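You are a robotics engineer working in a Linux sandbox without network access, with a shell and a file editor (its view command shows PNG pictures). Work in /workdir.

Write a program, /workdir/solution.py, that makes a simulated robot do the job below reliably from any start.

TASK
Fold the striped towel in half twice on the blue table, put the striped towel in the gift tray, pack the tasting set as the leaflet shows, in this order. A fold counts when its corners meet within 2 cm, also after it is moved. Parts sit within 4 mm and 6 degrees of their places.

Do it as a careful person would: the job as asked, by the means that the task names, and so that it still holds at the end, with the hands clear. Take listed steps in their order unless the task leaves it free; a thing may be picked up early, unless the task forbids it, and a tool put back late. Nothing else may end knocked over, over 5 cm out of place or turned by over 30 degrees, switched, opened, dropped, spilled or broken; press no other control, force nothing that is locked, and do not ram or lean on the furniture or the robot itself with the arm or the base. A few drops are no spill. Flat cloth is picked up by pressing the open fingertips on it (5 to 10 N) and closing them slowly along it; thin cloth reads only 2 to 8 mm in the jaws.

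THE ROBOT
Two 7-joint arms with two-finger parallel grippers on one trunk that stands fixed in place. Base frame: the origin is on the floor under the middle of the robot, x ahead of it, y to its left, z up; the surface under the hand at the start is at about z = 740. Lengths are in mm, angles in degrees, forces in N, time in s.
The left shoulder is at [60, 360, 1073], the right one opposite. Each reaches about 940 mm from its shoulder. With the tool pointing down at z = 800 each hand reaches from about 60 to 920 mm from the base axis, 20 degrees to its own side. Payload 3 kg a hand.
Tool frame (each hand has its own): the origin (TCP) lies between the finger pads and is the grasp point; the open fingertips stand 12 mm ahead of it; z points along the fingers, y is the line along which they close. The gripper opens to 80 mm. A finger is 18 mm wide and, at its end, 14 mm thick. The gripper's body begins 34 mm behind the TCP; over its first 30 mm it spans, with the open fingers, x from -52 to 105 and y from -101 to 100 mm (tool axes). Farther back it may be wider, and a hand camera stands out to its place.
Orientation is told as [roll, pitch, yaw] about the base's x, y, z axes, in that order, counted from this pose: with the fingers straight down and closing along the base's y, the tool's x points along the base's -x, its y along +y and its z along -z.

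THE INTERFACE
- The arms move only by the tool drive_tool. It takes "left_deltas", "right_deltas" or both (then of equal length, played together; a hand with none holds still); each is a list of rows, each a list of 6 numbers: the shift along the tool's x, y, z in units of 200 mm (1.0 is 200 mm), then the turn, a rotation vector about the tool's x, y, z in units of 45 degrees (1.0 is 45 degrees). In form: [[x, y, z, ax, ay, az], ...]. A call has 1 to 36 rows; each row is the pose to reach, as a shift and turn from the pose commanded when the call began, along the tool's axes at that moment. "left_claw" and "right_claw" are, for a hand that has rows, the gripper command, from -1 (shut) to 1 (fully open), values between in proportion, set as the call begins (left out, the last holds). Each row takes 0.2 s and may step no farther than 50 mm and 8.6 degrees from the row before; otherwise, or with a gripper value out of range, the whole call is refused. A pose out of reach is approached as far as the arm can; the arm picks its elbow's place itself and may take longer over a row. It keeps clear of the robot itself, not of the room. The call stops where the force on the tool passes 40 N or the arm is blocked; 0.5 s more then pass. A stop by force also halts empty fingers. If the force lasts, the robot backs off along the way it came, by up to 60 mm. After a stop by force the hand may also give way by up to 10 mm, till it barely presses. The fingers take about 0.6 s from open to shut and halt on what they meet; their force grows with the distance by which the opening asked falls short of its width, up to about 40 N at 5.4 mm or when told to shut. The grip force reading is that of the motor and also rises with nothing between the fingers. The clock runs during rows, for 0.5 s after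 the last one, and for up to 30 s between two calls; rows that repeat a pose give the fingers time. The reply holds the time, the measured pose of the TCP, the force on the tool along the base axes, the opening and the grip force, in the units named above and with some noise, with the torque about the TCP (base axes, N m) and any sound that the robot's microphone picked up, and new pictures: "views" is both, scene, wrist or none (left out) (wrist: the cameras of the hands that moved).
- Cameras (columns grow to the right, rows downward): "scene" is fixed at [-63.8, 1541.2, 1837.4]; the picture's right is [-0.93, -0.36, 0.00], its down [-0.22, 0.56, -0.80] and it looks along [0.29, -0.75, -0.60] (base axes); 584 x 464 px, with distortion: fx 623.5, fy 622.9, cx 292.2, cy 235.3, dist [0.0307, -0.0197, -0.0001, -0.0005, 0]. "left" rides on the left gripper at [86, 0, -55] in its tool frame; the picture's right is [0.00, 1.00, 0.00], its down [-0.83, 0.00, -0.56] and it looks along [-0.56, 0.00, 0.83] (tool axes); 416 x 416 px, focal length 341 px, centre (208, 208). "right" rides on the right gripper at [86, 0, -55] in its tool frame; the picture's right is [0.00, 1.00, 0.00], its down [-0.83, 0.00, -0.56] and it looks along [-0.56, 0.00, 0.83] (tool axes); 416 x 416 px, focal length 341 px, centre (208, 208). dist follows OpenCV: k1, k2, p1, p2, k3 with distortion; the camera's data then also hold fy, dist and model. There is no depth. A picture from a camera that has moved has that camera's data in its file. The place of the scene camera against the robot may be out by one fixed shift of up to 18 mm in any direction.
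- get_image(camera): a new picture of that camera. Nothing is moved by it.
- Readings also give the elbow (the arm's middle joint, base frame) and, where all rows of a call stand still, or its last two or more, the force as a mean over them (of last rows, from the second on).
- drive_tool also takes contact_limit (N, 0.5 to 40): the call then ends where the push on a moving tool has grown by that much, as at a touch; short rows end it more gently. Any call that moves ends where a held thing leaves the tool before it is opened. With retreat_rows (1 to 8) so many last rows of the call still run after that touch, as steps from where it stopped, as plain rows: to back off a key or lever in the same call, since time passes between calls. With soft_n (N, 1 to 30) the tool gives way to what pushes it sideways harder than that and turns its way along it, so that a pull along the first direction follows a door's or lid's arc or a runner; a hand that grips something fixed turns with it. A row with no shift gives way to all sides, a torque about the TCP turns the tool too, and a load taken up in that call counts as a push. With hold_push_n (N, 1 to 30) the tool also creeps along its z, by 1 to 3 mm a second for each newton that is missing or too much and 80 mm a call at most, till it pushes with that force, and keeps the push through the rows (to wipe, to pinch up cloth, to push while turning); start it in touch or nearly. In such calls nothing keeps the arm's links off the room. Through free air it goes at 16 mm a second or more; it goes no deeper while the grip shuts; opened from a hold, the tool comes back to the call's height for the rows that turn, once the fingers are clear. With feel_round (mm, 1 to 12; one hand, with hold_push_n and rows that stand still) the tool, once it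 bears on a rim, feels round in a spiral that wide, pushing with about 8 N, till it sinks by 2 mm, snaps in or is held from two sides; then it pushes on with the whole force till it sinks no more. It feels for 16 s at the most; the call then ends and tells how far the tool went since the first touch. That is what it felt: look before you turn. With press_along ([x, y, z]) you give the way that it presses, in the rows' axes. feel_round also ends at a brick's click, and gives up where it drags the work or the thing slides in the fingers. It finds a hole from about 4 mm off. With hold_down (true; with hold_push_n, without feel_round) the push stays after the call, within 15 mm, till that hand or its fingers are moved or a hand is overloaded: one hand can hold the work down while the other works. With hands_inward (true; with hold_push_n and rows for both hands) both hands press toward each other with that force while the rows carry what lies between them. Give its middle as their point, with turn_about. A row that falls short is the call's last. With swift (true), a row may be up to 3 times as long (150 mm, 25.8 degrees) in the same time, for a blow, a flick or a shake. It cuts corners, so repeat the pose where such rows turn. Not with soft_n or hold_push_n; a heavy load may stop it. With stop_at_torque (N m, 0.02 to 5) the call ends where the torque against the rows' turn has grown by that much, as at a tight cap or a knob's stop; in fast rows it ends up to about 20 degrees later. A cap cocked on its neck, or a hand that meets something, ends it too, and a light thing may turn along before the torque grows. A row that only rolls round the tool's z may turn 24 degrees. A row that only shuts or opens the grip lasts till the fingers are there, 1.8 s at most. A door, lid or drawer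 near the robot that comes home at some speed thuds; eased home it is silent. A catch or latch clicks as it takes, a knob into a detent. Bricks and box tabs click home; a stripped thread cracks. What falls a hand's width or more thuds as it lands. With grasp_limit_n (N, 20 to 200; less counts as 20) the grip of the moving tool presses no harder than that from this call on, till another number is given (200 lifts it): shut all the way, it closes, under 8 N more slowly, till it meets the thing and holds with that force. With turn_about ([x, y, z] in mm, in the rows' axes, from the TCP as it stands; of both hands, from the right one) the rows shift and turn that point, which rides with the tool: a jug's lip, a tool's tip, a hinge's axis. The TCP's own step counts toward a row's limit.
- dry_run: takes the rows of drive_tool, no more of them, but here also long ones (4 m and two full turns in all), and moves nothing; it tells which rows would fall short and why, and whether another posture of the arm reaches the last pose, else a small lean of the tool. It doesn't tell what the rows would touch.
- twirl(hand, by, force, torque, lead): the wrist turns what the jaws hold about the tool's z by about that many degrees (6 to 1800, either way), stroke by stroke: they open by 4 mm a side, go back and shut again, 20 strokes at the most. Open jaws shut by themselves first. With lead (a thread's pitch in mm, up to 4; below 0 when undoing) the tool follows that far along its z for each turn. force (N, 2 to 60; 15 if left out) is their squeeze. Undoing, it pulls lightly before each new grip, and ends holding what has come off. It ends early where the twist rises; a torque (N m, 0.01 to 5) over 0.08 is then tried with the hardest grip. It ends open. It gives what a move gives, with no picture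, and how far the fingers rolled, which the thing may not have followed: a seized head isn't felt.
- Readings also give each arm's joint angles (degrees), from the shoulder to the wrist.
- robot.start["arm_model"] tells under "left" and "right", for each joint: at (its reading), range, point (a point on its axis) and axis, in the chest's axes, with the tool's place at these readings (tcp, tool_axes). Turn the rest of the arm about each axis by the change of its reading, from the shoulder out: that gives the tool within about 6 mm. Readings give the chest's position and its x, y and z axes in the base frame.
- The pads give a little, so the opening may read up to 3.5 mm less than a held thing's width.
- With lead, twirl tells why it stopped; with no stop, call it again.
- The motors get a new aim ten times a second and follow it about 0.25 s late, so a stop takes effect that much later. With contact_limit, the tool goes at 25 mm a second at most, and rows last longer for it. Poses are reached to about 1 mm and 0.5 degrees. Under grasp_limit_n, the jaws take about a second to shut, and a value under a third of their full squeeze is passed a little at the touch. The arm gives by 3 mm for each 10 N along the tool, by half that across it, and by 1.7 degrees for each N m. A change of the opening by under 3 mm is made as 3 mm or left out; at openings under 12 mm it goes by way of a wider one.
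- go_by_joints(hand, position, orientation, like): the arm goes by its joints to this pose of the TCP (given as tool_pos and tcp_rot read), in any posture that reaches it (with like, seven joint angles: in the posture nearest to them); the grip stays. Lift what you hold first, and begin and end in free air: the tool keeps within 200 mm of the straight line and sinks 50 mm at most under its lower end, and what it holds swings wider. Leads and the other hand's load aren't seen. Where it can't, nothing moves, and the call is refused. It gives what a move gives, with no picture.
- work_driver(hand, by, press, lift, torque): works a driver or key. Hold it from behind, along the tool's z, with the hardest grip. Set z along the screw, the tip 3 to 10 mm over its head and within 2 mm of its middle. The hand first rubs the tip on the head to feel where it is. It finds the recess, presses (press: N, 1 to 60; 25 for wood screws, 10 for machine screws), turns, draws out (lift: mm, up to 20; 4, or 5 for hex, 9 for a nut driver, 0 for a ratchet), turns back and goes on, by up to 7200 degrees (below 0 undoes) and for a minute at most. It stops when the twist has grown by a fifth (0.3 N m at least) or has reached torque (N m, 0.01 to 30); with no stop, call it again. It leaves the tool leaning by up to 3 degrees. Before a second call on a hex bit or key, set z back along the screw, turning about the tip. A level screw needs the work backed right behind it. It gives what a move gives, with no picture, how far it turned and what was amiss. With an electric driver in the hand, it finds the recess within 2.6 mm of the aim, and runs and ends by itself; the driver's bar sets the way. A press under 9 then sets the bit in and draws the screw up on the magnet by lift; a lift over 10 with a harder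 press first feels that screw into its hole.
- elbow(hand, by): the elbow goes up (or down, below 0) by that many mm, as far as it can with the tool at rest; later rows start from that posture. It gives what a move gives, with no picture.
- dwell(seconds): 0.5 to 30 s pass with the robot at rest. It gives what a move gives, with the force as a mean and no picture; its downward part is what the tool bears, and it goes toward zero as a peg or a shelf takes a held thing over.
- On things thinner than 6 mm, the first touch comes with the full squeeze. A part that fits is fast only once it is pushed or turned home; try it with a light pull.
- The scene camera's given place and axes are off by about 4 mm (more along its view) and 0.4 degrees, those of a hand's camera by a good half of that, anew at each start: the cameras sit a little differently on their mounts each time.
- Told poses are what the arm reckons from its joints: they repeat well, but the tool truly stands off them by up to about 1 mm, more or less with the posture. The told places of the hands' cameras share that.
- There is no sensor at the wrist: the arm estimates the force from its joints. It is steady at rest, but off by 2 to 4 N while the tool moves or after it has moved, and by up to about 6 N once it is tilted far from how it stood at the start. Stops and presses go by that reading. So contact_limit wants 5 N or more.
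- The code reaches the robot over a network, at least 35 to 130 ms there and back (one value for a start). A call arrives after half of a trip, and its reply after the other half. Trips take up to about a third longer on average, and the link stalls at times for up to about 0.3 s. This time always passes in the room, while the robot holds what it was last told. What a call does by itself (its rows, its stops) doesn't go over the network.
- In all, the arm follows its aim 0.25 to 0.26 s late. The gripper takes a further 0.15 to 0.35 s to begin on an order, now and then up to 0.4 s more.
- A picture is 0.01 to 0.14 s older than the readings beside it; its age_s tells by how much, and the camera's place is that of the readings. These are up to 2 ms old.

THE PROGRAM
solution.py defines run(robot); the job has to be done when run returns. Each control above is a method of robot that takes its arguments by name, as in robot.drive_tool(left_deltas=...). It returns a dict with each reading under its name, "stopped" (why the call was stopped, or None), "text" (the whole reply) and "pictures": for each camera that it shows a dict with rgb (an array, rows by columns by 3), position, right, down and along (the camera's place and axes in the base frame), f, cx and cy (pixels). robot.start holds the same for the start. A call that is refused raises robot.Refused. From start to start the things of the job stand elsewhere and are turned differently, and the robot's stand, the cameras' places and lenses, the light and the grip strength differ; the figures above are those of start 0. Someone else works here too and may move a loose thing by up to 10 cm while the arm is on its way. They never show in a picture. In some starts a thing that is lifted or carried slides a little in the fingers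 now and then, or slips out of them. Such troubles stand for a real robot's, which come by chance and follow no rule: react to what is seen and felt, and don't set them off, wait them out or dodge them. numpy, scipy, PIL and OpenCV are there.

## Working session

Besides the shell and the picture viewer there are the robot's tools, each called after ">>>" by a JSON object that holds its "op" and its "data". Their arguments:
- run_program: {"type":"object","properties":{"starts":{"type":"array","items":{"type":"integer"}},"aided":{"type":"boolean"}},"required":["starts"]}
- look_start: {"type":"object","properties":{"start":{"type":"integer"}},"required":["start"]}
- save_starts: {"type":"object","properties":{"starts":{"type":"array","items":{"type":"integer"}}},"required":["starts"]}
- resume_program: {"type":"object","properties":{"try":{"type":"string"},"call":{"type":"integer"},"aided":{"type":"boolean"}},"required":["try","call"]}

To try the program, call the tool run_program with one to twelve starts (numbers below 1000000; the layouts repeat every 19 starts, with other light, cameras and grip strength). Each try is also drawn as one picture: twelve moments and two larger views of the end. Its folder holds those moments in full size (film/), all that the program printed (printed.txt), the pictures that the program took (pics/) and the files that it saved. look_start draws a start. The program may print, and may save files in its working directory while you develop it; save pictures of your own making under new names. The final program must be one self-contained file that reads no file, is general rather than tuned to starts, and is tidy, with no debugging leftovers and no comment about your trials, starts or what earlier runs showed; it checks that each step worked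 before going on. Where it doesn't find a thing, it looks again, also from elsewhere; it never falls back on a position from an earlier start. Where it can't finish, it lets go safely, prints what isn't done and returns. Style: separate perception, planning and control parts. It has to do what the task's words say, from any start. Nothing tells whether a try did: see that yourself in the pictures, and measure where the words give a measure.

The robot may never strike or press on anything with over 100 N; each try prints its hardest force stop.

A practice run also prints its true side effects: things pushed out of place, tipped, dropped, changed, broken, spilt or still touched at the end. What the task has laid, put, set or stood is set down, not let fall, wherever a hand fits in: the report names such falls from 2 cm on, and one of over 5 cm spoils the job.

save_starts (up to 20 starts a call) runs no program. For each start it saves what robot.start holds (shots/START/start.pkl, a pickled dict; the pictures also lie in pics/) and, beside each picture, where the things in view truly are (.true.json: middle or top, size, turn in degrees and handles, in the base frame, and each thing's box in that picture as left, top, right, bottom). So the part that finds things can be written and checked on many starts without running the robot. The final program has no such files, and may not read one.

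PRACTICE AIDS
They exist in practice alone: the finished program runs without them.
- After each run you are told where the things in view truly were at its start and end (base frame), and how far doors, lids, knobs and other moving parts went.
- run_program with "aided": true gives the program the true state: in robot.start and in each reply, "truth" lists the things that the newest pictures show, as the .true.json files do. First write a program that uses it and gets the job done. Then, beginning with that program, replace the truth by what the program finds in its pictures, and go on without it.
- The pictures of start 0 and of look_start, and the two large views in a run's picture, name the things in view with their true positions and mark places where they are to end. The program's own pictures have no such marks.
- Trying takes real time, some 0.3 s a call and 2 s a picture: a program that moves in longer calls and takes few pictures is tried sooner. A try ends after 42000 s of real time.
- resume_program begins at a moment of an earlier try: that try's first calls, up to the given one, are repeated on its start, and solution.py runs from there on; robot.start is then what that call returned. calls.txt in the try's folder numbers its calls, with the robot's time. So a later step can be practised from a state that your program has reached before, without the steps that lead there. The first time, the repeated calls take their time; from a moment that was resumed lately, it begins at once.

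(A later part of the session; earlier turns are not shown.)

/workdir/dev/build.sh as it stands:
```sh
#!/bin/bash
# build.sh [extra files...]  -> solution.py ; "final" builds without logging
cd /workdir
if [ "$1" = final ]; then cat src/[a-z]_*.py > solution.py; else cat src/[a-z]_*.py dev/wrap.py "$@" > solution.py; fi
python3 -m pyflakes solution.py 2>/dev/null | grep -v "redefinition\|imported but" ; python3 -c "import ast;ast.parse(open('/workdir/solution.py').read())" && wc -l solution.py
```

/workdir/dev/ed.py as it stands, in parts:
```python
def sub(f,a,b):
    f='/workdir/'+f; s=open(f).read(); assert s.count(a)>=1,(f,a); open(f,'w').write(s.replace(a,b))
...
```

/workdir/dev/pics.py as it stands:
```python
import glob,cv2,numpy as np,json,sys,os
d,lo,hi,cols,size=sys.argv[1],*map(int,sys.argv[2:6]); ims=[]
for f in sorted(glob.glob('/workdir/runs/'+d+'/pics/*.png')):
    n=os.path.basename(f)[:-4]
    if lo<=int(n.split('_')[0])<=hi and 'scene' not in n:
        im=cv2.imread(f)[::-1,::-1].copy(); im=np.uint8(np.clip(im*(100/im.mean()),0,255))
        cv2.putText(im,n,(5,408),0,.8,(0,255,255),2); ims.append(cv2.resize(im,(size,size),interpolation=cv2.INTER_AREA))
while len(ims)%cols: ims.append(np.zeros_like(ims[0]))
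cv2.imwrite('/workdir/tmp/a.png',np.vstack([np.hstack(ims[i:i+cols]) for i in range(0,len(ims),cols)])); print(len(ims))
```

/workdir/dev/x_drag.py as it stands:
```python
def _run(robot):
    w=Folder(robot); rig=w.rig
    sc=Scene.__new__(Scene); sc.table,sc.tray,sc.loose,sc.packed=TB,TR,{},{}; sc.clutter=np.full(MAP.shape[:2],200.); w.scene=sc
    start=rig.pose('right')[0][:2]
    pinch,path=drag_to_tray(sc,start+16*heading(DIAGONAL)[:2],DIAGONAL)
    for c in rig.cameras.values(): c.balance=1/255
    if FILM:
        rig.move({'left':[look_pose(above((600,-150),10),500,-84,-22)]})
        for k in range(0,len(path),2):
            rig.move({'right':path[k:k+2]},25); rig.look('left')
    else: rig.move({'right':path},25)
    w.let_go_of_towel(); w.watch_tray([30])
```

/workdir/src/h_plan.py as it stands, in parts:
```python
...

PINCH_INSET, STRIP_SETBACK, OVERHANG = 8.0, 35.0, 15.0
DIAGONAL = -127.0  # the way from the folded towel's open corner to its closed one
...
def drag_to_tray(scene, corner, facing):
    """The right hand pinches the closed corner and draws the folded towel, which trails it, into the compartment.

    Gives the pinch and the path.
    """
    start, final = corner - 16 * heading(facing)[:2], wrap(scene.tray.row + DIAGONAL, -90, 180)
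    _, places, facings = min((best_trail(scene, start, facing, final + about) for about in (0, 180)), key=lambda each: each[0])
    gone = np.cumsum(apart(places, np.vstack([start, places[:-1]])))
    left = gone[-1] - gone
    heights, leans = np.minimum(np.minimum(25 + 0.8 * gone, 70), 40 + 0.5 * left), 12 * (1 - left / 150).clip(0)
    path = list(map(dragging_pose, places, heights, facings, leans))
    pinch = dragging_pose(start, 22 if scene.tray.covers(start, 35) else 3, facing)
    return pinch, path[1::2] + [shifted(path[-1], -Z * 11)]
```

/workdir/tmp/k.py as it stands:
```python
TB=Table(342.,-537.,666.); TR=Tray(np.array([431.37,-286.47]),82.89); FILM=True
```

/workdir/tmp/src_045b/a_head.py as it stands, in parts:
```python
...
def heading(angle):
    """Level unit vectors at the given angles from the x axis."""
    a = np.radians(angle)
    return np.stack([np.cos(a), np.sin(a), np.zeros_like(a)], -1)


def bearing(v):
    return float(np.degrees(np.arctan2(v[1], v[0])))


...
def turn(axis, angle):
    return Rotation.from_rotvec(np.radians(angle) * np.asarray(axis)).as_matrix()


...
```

>>> {"op": "resume_program", "data": {"try": "047_start883388", "call": 65}}

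```text
start 883388: the program ran to its end; ended at 189 s after 30 calls; force stops 0; side effects: none; picture: runs/050_start883388/film.png
truly, at the start (base frame, mm): striped towel middle [543.0, 77.0, 741.0], its own corners [[394.0, 273.0, 741.0], [397.0, -121.0, 742.0], [693.0, -119.0, 741.0], [690.0, 275.0, 741.0]], 98% lying open; blue table top [690.0, 60.0, 740.0], turned -90.0 degrees; gift tray top [589.0, -308.0, 745.0], turned 82.0 degrees; gift tray middle [555.0, -304.0, 752.0], turned 82.0 degrees; tea caddy middle [617.0, 555.0, 772.0], turned 28.0 degrees; tea caddy middle [761.0, 228.0, 772.0], turned 46.0 degrees; tasting cup middle [635.0, 384.0, 765.0], turned 33.0 degrees; cup infuser middle [739.0, 389.0, 760.0], turned -13.0 degrees; cup lid middle [530.0, 530.0, 752.0], turned -148.0 degrees; caddy lid middle [540.0, 430.0, 749.0], turned -70.0 degrees; caddy lid middle [517.0, 330.0, 749.0], turned -98.0 degrees; samples carton middle [925.0, -380.0, 805.0], turned -93.0 degrees
truly, at the end (base frame, mm): striped towel middle [590.0, -309.0, 752.0], its own corners [[515.0, -215.0, 749.0], [518.0, -220.0, 753.0], [518.0, -219.0, 746.0], [516.0, -218.0, 748.0]], 22% lying open; blue table top [690.0, 60.0, 740.0], turned -90.0 degrees; gift tray top [589.0, -308.0, 745.0], turned 82.0 degrees; gift tray middle [555.0, -304.0, 752.0], turned 82.0 degrees; tea caddy middle [617.0, 555.0, 772.0], turned 28.0 degrees; tea caddy middle [763.0, 510.0, 772.0], turned 48.0 degrees; tasting cup middle [635.0, 384.0, 765.0], turned 33.0 degrees; cup infuser middle [739.0, 389.0, 760.0], turned -13.0 degrees; cup lid middle [530.0, 530.0, 752.0], turned -148.0 degrees; caddy lid middle [540.0, 430.0, 749.0], turned -70.0 degrees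; caddy lid middle [517.0, 330.0, 749.0], turned -98.0 degrees; leaflet middle [921.0, 46.0, 873.0], turned -89.0 degrees
```

```bash
cd /workdir; python3 dev/pics.py 050_start883388 1 99 5 300
```

```text
5
```

```bash
cd /workdir; ls runs/050_start883388/pics | grep png | tr '\n' ' '; python3 dev/pics.py 050_start883388 1 999 5 300
```

```text
091_left.png 093_left.png 095_left.png 097_left.png 100_left.png 102_left.png 104_left.png 106_left.png 109_left.png 111_left.png 113_left.png 121_right.png 15
```

View /workdir/tmp/a.png

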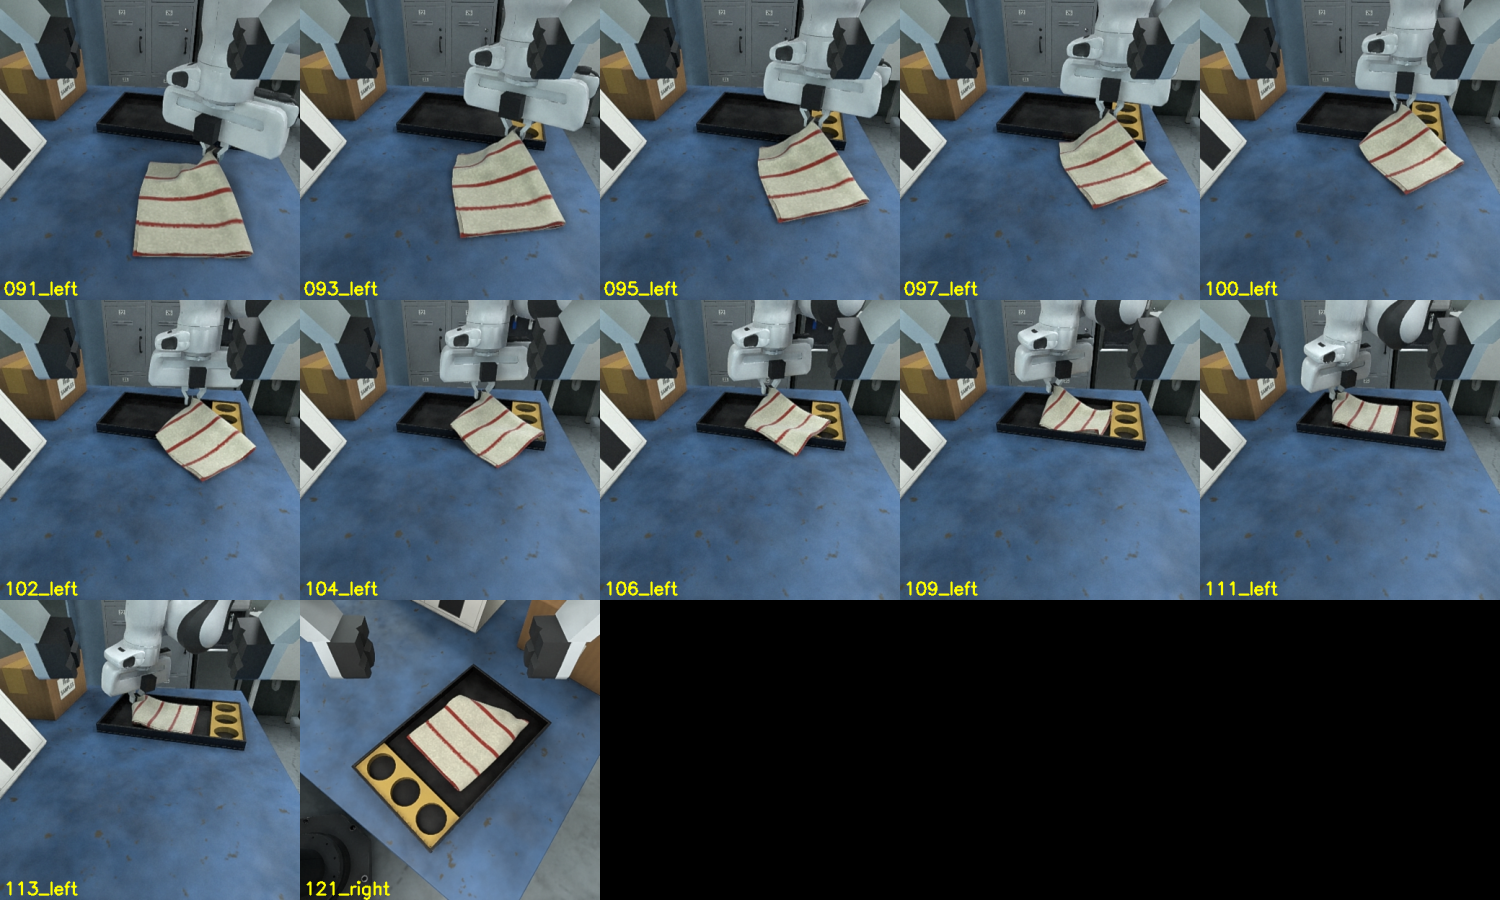

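```bash
cd /workdir; python3 - <<'E'
exec(open('dev/ed.py').read())
sub('src/h_plan.py','np.minimum(25 + 0.8 * gone, 70)','np.minimum(25 + 0.8 * gone, DRAG_HEIGHT)')
sub('src/h_plan.py','PINCH_INSET, STRIP_SETBACK, OVERHANG = 8.0, 35.0, 15.0','PINCH_INSET, STRIP_SETBACK, OVERHANG, DRAG_HEIGHT = 8.0, 35.0, 15.0, 70.0')
E
echo "DRAG_HEIGHT=105" > tmp/k2.py; dev/build.sh dev/x_drag.py tmp/k.py tmp/k2.py
```

```text
2003 solution.py
```

>>> {"op": "resume_program", "data": {"try": "047_start883388", "call": 65}}

```text
start 883388: the program ran to its end; ended at 196 s after 30 calls; force stops 0; side effects: none; picture: runs/051_start883388/film.png
truly, at the start (base frame, mm): striped towel middle [543.0, 77.0, 741.0], its own corners [[394.0, 273.0, 741.0], [397.0, -121.0, 742.0], [693.0, -119.0, 741.0], [690.0, 275.0, 741.0]], 98% lying open; blue table top [690.0, 60.0, 740.0], turned -90.0 degrees; gift tray top [589.0, -308.0, 745.0], turned 82.0 degrees; gift tray middle [555.0, -304.0, 752.0], turned 82.0 degrees; tea caddy middle [617.0, 555.0, 772.0], turned 28.0 degrees; tea caddy middle [761.0, 228.0, 772.0], turned 46.0 degrees; tasting cup middle [635.0, 384.0, 765.0], turned 33.0 degrees; cup infuser middle [739.0, 389.0, 760.0], turned -13.0 degrees; cup lid middle [530.0, 530.0, 752.0], turned -148.0 degrees; caddy lid middle [540.0, 430.0, 749.0], turned -70.0 degrees; caddy lid middle [517.0, 330.0, 749.0], turned -98.0 degrees; samples carton middle [925.0, -380.0, 805.0], turned -93.0 degrees
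truly, at the end (base frame, mm): striped towel middle [590.0, -310.0, 753.0], its own corners [[519.0, -215.0, 749.0], [521.0, -220.0, 753.0], [518.0, -219.0, 746.0], [520.0, -218.0, 747.0]], 21% lying open; blue table top [690.0, 60.0, 740.0], turned -90.0 degrees; gift tray top [589.0, -308.0, 745.0], turned 82.0 degrees; gift tray middle [555.0, -304.0, 752.0], turned 82.0 degrees; tea caddy middle [617.0, 555.0, 772.0], turned 28.0 degrees; tea caddy middle [763.0, 510.0, 772.0], turned 48.0 degrees; tasting cup middle [635.0, 384.0, 765.0], turned 33.0 degrees; cup infuser middle [739.0, 389.0, 760.0], turned -13.0 degrees; cup lid middle [530.0, 530.0, 752.0], turned -148.0 degrees; caddy lid middle [540.0, 430.0, 749.0], turned -70.0 degrees; caddy lid middle [517.0, 330.0, 749.0], turned -98.0 degrees; leaflet middle [921.0, 46.0, 873.0], turned -89.0 degrees
```

```bash
cd /workdir; python3 dev/pics.py $(ls runs | tail -1) 1 999 6 260
```

```text
12
```

View /workdir/tmp/a.png

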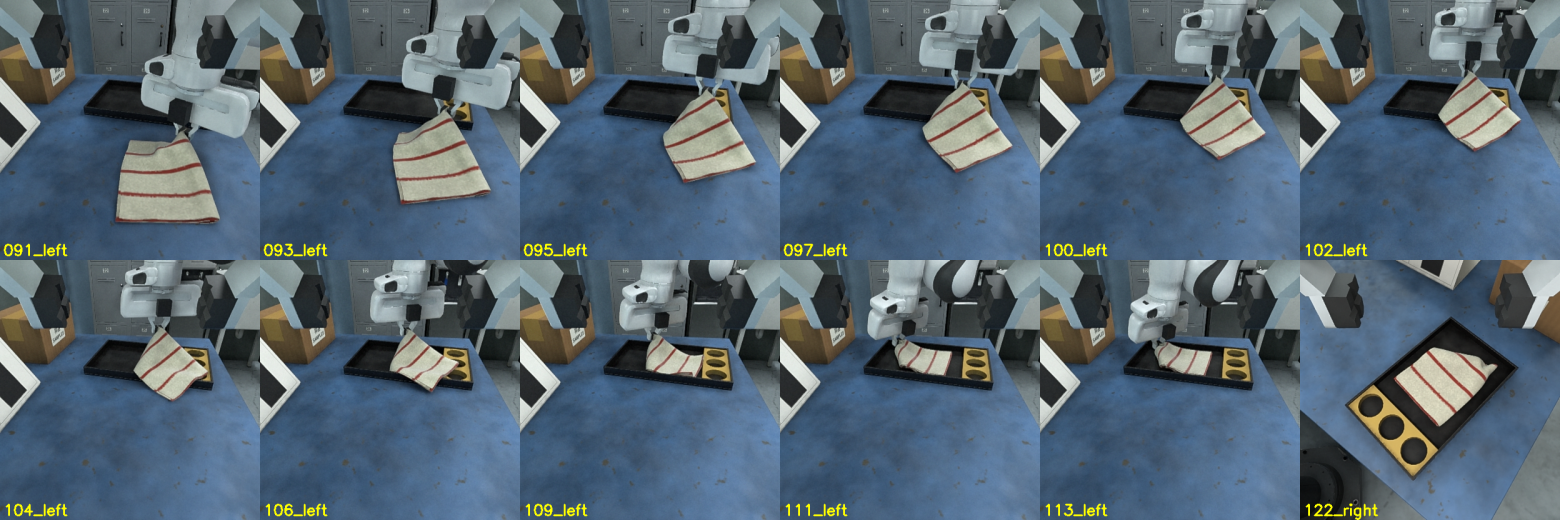

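```bash
cd /workdir; echo "DRAG_HEIGHT=48" > tmp/k2.py; dev/build.sh dev/x_drag.py tmp/k.py tmp/k2.py
```

```text
2003 solution.py
```

>>> {"op": "resume_program", "data": {"try": "047_start883388", "call": 65}}

```text
start 883388: the program ran to its end; ended at 188 s after 30 calls; force stops 0; side effects: none; picture: runs/052_start883388/film.png
truly, at the start (base frame, mm): striped towel middle [543.0, 77.0, 741.0], its own corners [[394.0, 273.0, 741.0], [397.0, -121.0, 742.0], [693.0, -119.0, 741.0], [690.0, 275.0, 741.0]], 98% lying open; blue table top [690.0, 60.0, 740.0], turned -90.0 degrees; gift tray top [589.0, -308.0, 745.0], turned 82.0 degrees; gift tray middle [555.0, -304.0, 752.0], turned 82.0 degrees; tea caddy middle [617.0, 555.0, 772.0], turned 28.0 degrees; tea caddy middle [761.0, 228.0, 772.0], turned 46.0 degrees; tasting cup middle [635.0, 384.0, 765.0], turned 33.0 degrees; cup infuser middle [739.0, 389.0, 760.0], turned -13.0 degrees; cup lid middle [530.0, 530.0, 752.0], turned -148.0 degrees; caddy lid middle [540.0, 430.0, 749.0], turned -70.0 degrees; caddy lid middle [517.0, 330.0, 749.0], turned -98.0 degrees; samples carton middle [925.0, -380.0, 805.0], turned -93.0 degrees
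truly, at the end (base frame, mm): striped towel middle [588.0, -307.0, 753.0], its own corners [[517.0, -212.0, 749.0], [520.0, -217.0, 753.0], [519.0, -214.0, 746.0], [519.0, -214.0, 748.0]], 22% lying open; blue table top [690.0, 60.0, 740.0], turned -90.0 degrees; gift tray top [589.0, -308.0, 745.0], turned 82.0 degrees; gift tray middle [555.0, -304.0, 752.0], turned 82.0 degrees; tea caddy middle [617.0, 555.0, 772.0], turned 28.0 degrees; tea caddy middle [763.0, 510.0, 772.0], turned 48.0 degrees; tasting cup middle [635.0, 384.0, 765.0], turned 33.0 degrees; cup infuser middle [739.0, 389.0, 760.0], turned -13.0 degrees; cup lid middle [530.0, 530.0, 752.0], turned -148.0 degrees; caddy lid middle [540.0, 430.0, 749.0], turned -70.0 degrees; caddy lid middle [517.0, 330.0, 749.0], turned -98.0 degrees; leaflet middle [921.0, 46.0, 873.0], turned -89.0 degrees
```

```bash
cd /workdir; python3 dev/pics.py $(ls runs | tail -1) 1 999 6 260
```

```text
12
```

View /workdir/tmp/a.png

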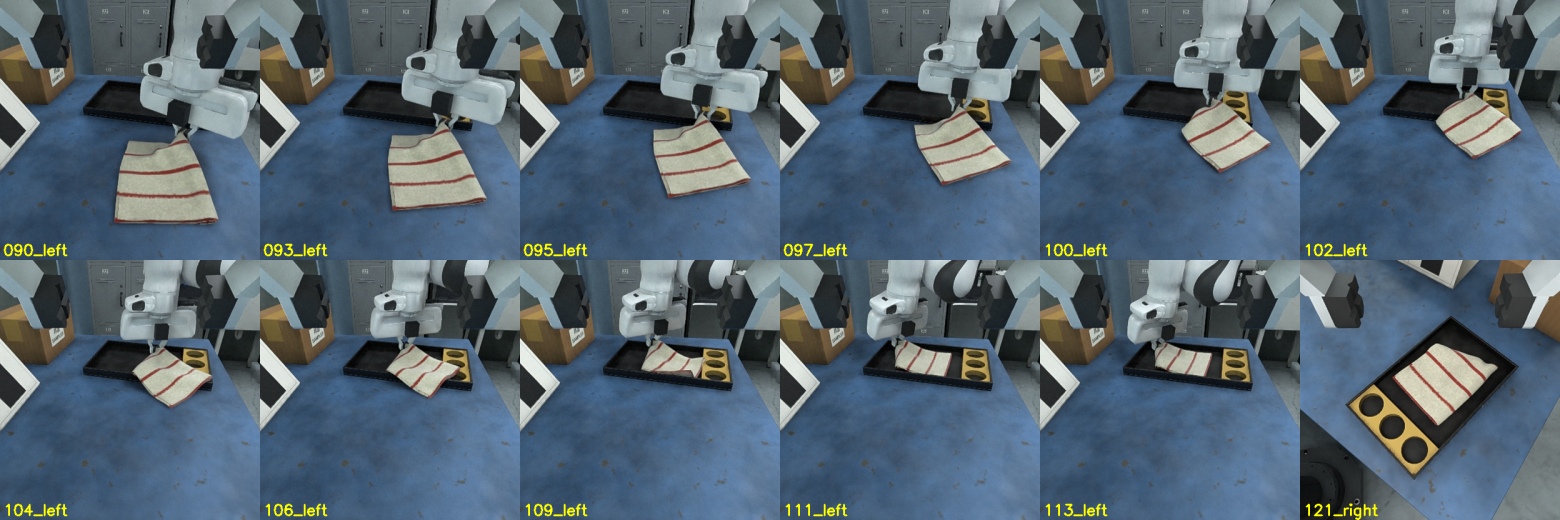

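```bash
cd /workdir; cat > tmp/k2.py <<'E'
_d=drag_to_tray
def drag_to_tray(*a):
    pinch,path=_d(*a); out=[]
    for k,(p,R) in enumerate(path):
        f=bearing(R[:,0]); s=min((k+1)/3,1,max(len(path)-2-k,0)/4)
        out.append((p,turn(Z,LAG*s)@turn(heading(f),BANK*s)@R))
    return pinch,out
BANK,LAG=25,0
E
dev/build.sh dev/x_drag.py tmp/k.py tmp/k2.py
```

```text
2010 solution.py
```

>>> {"op": "resume_program", "data": {"try": "047_start883388", "call": 65}}

```text
start 883388: the program crashed; ended at 173 s after 20 calls; force stops 0; side effects: set towel is still touched; picture: runs/053_start883388/film.png
truly, at the start (base frame, mm): striped towel middle [543.0, 77.0, 741.0], its own corners [[394.0, 273.0, 741.0], [397.0, -121.0, 742.0], [693.0, -119.0, 741.0], [690.0, 275.0, 741.0]], 98% lying open; blue table top [690.0, 60.0, 740.0], turned -90.0 degrees; gift tray top [589.0, -308.0, 745.0], turned 82.0 degrees; gift tray middle [555.0, -304.0, 752.0], turned 82.0 degrees; tea caddy middle [617.0, 555.0, 772.0], turned 28.0 degrees; tea caddy middle [761.0, 228.0, 772.0], turned 46.0 degrees; tasting cup middle [635.0, 384.0, 765.0], turned 33.0 degrees; cup infuser middle [739.0, 389.0, 760.0], turned -13.0 degrees; cup lid middle [530.0, 530.0, 752.0], turned -148.0 degrees; caddy lid middle [540.0, 430.0, 749.0], turned -70.0 degrees; caddy lid middle [517.0, 330.0, 749.0], turned -98.0 degrees; samples carton middle [925.0, -380.0, 805.0], turned -93.0 degrees
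truly, at the end (base frame, mm): striped towel middle [573.0, -294.0, 754.0], its own corners [[505.0, -198.0, 758.0], [505.0, -202.0, 757.0], [505.0, -198.0, 746.0], [505.0, -198.0, 748.0]], 23% lying open; blue table top [690.0, 60.0, 740.0], turned -90.0 degrees; gift tray top [589.0, -308.0, 745.0], turned 82.0 degrees; gift tray middle [555.0, -304.0, 752.0], turned 82.0 degrees; tea caddy middle [617.0, 555.0, 772.0], turned 28.0 degrees; tea caddy middle [763.0, 510.0, 772.0], turned 48.0 degrees; tasting cup middle [635.0, 384.0, 765.0], turned 33.0 degrees; cup infuser middle [739.0, 389.0, 760.0], turned -13.0 degrees; cup lid middle [530.0, 530.0, 752.0], turned -148.0 degrees; caddy lid middle [540.0, 430.0, 749.0], turned -70.0 degrees; caddy lid middle [517.0, 330.0, 749.0], turned -98.0 degrees; samples carton middle [925.0, -380.0, 805.0], turned -93.0 degrees; leaflet middle [921.0, 46.0, 873.0], turned -89.0 degrees
Traceback (most recent call last):
  File "solution.py", line 1987, in run
    try: _run(robot)
         ~~~~^^^^^^^
  File "solution.py", line 1999, in _run
    rig.move({'right':path[k:k+2]},25); rig.look('left')
    ~~~~~~~~^^^^^^^^^^^^^^^^^^^^^^^^^^
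  File "solution.py", line 1369, in move
    raise OutOfReach("a pose is out of reach")
<run_path>.OutOfReach: a pose is out of reach
```

```bash
cd /workdir; python3 dev/pics.py $(ls runs | tail -1) 1 999 6 260
```

```text
12
```

```bash
cd /workdir && ls && ls runs | tail -12 && wc -l src/* && cat dev/build.sh && diff -r src tmp/src_045b | head -400
```

```text
__pycache__
dev
pics
runs
shots
solution.py
src
start0
tmp
047_start776839
047_start778820
047_start813793
047_start834820
047_start883388
047_start989230
048_start883388
049_start883388
050_start883388
051_start883388
052_start883388
053_start883388
   68 src/a_head.py
   63 src/b_view.py
  117 src/c_fit.py
  117 src/d_table.py
   75 src/e_tray.py
  280 src/f_parts.py
  126 src/g_scene.py
  451 src/h_plan.py
  112 src/i_rig.py
  495 src/j_job.py
 1904 total
#!/bin/bash
# build.sh [extra files...]  -> solution.py ; "final" builds without logging
cd /workdir
if [ "$1" = final ]; then cat src/[a-z]_*.py > solution.py; else cat src/[a-z]_*.py dev/wrap.py "$@" > solution.py; fi
python3 -m pyflakes solution.py 2>/dev/null | grep -v "redefinition\|imported but" ; python3 -c "import ast;ast.parse(open('/workdir/solution.py').read())" && wc -l solution.py
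diff -r src/f_parts.py tmp/src_045b/f_parts.py
274,280c274,277
<     best = fit((0, 0, 0, 0), [1.0, 1.0, 0.7, 1.5])
<     for enough, swings in ((0.78, (0, -12, 12)), (0.5, (-25, 25, -38, 38, -51, 51, -64, 64))):
<         if best.score < enough:
<             slid = max((fit((x, 0, z, swing), [3, 1, 3, 5])
<                         for x in (0, -6, 6, -12, 12) for z in (0, 6, 12, -5) for swing in swings), key=by_score)
<             best = slid if slid.score > best.score + 0.22 else best
<     return best
---
>     firm = fit((0, 0, 0, 0), [1.0, 1.0, 0.7, 1.5])
>     slid = max((fit((x, 0, z, swing), [3, 1, 3, 5])
>                 for x in (0, -6, 6, -12, 12) for z in (0, 6, 12, -5) for swing in (0, -12, 12)), key=by_score)
>     return slid if slid.score > firm.score + 0.22 else firm
diff -r src/g_scene.py tmp/src_045b/g_scene.py
111,117d110
<     def fit(shift):
<         if seat.base:
<             base = scene.packed[seat.base]
<             base = measure_standing(view, base._replace(foot=base.foot + shift))
<             return Fit(base.foot[:2], base.score)
<         return fit_outline([view], hole_outline, scene.tray.hole(seat.hole) + shift[:2], [5.0, 5.0], (12, 6, 3), gilding)
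< 
119,121c112,115
<     near = fit(np.zeros(3))
<     around = heading(np.arange(0, 360, 45)) * 11
<     return near if near.support > 0.6 else max(near, *map(fit, around), key=lambda each: each.support)
---
>     if seat.base:
>         base = measure_standing(view, scene.packed[seat.base])
>         return Fit(base.foot[:2], base.score)
>     return fit_outline([view], hole_outline, scene.tray.hole(seat.hole), [5.0, 5.0], (12, 6, 3), gilding)
diff -r src/h_plan.py tmp/src_045b/h_plan.py
158d157
< MOST_SWING = 22  # how far a part may have turned in the jaws and still be set down upright
294c293
< PINCH_INSET, STRIP_SETBACK, OVERHANG, DRAG_HEIGHT = 8.0, 35.0, 15.0, 70.0
---
> PINCH_INSET, STRIP_SETBACK, OVERHANG = 8.0, 35.0, 15.0
448c447
<     heights, leans = np.minimum(np.minimum(25 + 0.8 * gone, DRAG_HEIGHT), 40 + 0.5 * left), 12 * (1 - left / 150).clip(0)
---
>     heights, leans = np.minimum(np.minimum(25 + 0.8 * gone, 70), 40 + 0.5 * left), 12 * (1 - left / 150).clip(0)
diff -r src/j_job.py tmp/src_045b/j_job.py
157,162c157,160
<         name = self.held[hand].name
<         if self.rig.gap(hand) < KINDS[name].width - 6:
<             raise Trouble(f"the {name} has slipped out")
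<         part = measure_held(view, in_base(self.held[hand], view.tool))
<         if part.score < 0.3:
<             raise Trouble(f"the {name} cannot be made out in the jaws")
---
>         held = self.held[hand]
>         if self.rig.gap(hand) < KINDS[held.name].width - 6:
>             raise Trouble(f"the {held.name} has slipped out")
>         part = measure_held(view, in_base(held, view.tool))
164,165d161
<         if tilt(part) > MOST_SWING:
<             raise Trouble(f"the {name} has turned in the jaws")
183,190d178
<     def lay_down(self, hand, near, angle):
<         """Rests the part in the jaws on a roomy spot, as near to a tilt as may be."""
<         spot = free_spot(self.scene, self.held[hand].name, near, [hand], room=165, reach=620)[0]
<         pose = landing(self.scene, hand, self.held[hand], spot, angle)
<         self.travel(hand, shifted(pose, Z * 22))
<         self.rig.feel(hand, shifted(pose, -Z * 12))
<         self.release(hand, 60, 76)
< 
195c183,187
<         self.lay_down(grip.hand, self.lost_at[name], angle)
---
>         spot = free_spot(self.scene, name, self.lost_at[name], [grip.hand], room=165, reach=620)[0]
>         pose = landing(self.scene, grip.hand, self.held[grip.hand], spot, angle)
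>         self.travel(grip.hand, shifted(pose, Z * 22))
>         self.rig.feel(grip.hand, shifted(pose, -Z * 5))
>         self.release(grip.hand, 60, 76)
206c198
<         for _ in range(3):
---
>         for _ in range(4):
211d202
<                 self.free_hands()
213,215c204
<                 if seat.base:
<                     self.lost_at[seat.base] = scene.packed.pop(seat.base).foot
<                 raise Trouble(f"the seat of the {name} is not where it should be")
---
>                 continue
272,277d260
<     def still_holds(self, hand):
<         """Whether a part is in the jaws, once they have had time to shut on nothing."""
<         if hand in self.held:
<             self.rig.stay([hand], 6)
<         return hand in self.held and self.rig.gap(hand) > 8
< 
279c262
<         """Puts the part in the jaws down: upright on a free spot, else as it hangs, else where the hand is."""
---
>         """Sets the part in the jaws down on a free spot, or failing that where the hand is."""
281,290c264,269
<         with suppress(Trouble):
<             if tilt(part) <= MOST_SWING:
<                 self.set_down(hand, free_spot(self.scene, part.name, part.foot, [hand])[0])
<         with suppress(Trouble):
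<             if self.still_holds(hand):
<                 self.lay_down(hand, part.foot, 0)
<         with suppress(Trouble):
<             if self.still_holds(hand):
<                 height = underside(in_base(self.held[hand], rig.pose(hand)))
<                 rig.feel(hand, shifted(rig.pose(hand), -Z * (height + 5)))
---
>         if tilt(part) < 30:
>             with suppress(Trouble):
>                 return self.set_down(hand, free_spot(self.scene, part.name, part.foot, [hand])[0])
>         if rig.gap(hand) > 8:
>             height = underside(in_base(self.held[hand], rig.pose(hand)))
>             rig.feel(hand, shifted(rig.pose(hand), -Z * (height + 5)))
296,297c275,279
<             if self.still_holds(hand):
<                 self.put_away(hand)
---
>             if hand in self.held:
>                 rig.stay([hand], 6)
>             with suppress(Trouble):
>                 if hand in self.held and rig.gap(hand) > 8:
>                     self.put_away(hand)
321,328c303,304
<         """Packs the missing parts in their order, going back to any that has left its seat."""
<         scene = self.scene
<         for _ in range(len(SEATS) + 4):
<             name = next((each for each in SEATS if each not in scene.packed), None)
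<             if name is None:
<                 return
<             self.keep_at(name, self.pack, lambda part: SEATS[part.name].base not in (None, *scene.packed))
<         raise Trouble("the parts do not stay in their seats")
---
>         for name in SEATS:
>             self.keep_at(name, self.pack, lambda part: False)
475c451
<         self.pack_set()
---
>                 self.keep_at(name, self.pack, lambda part: False)
```

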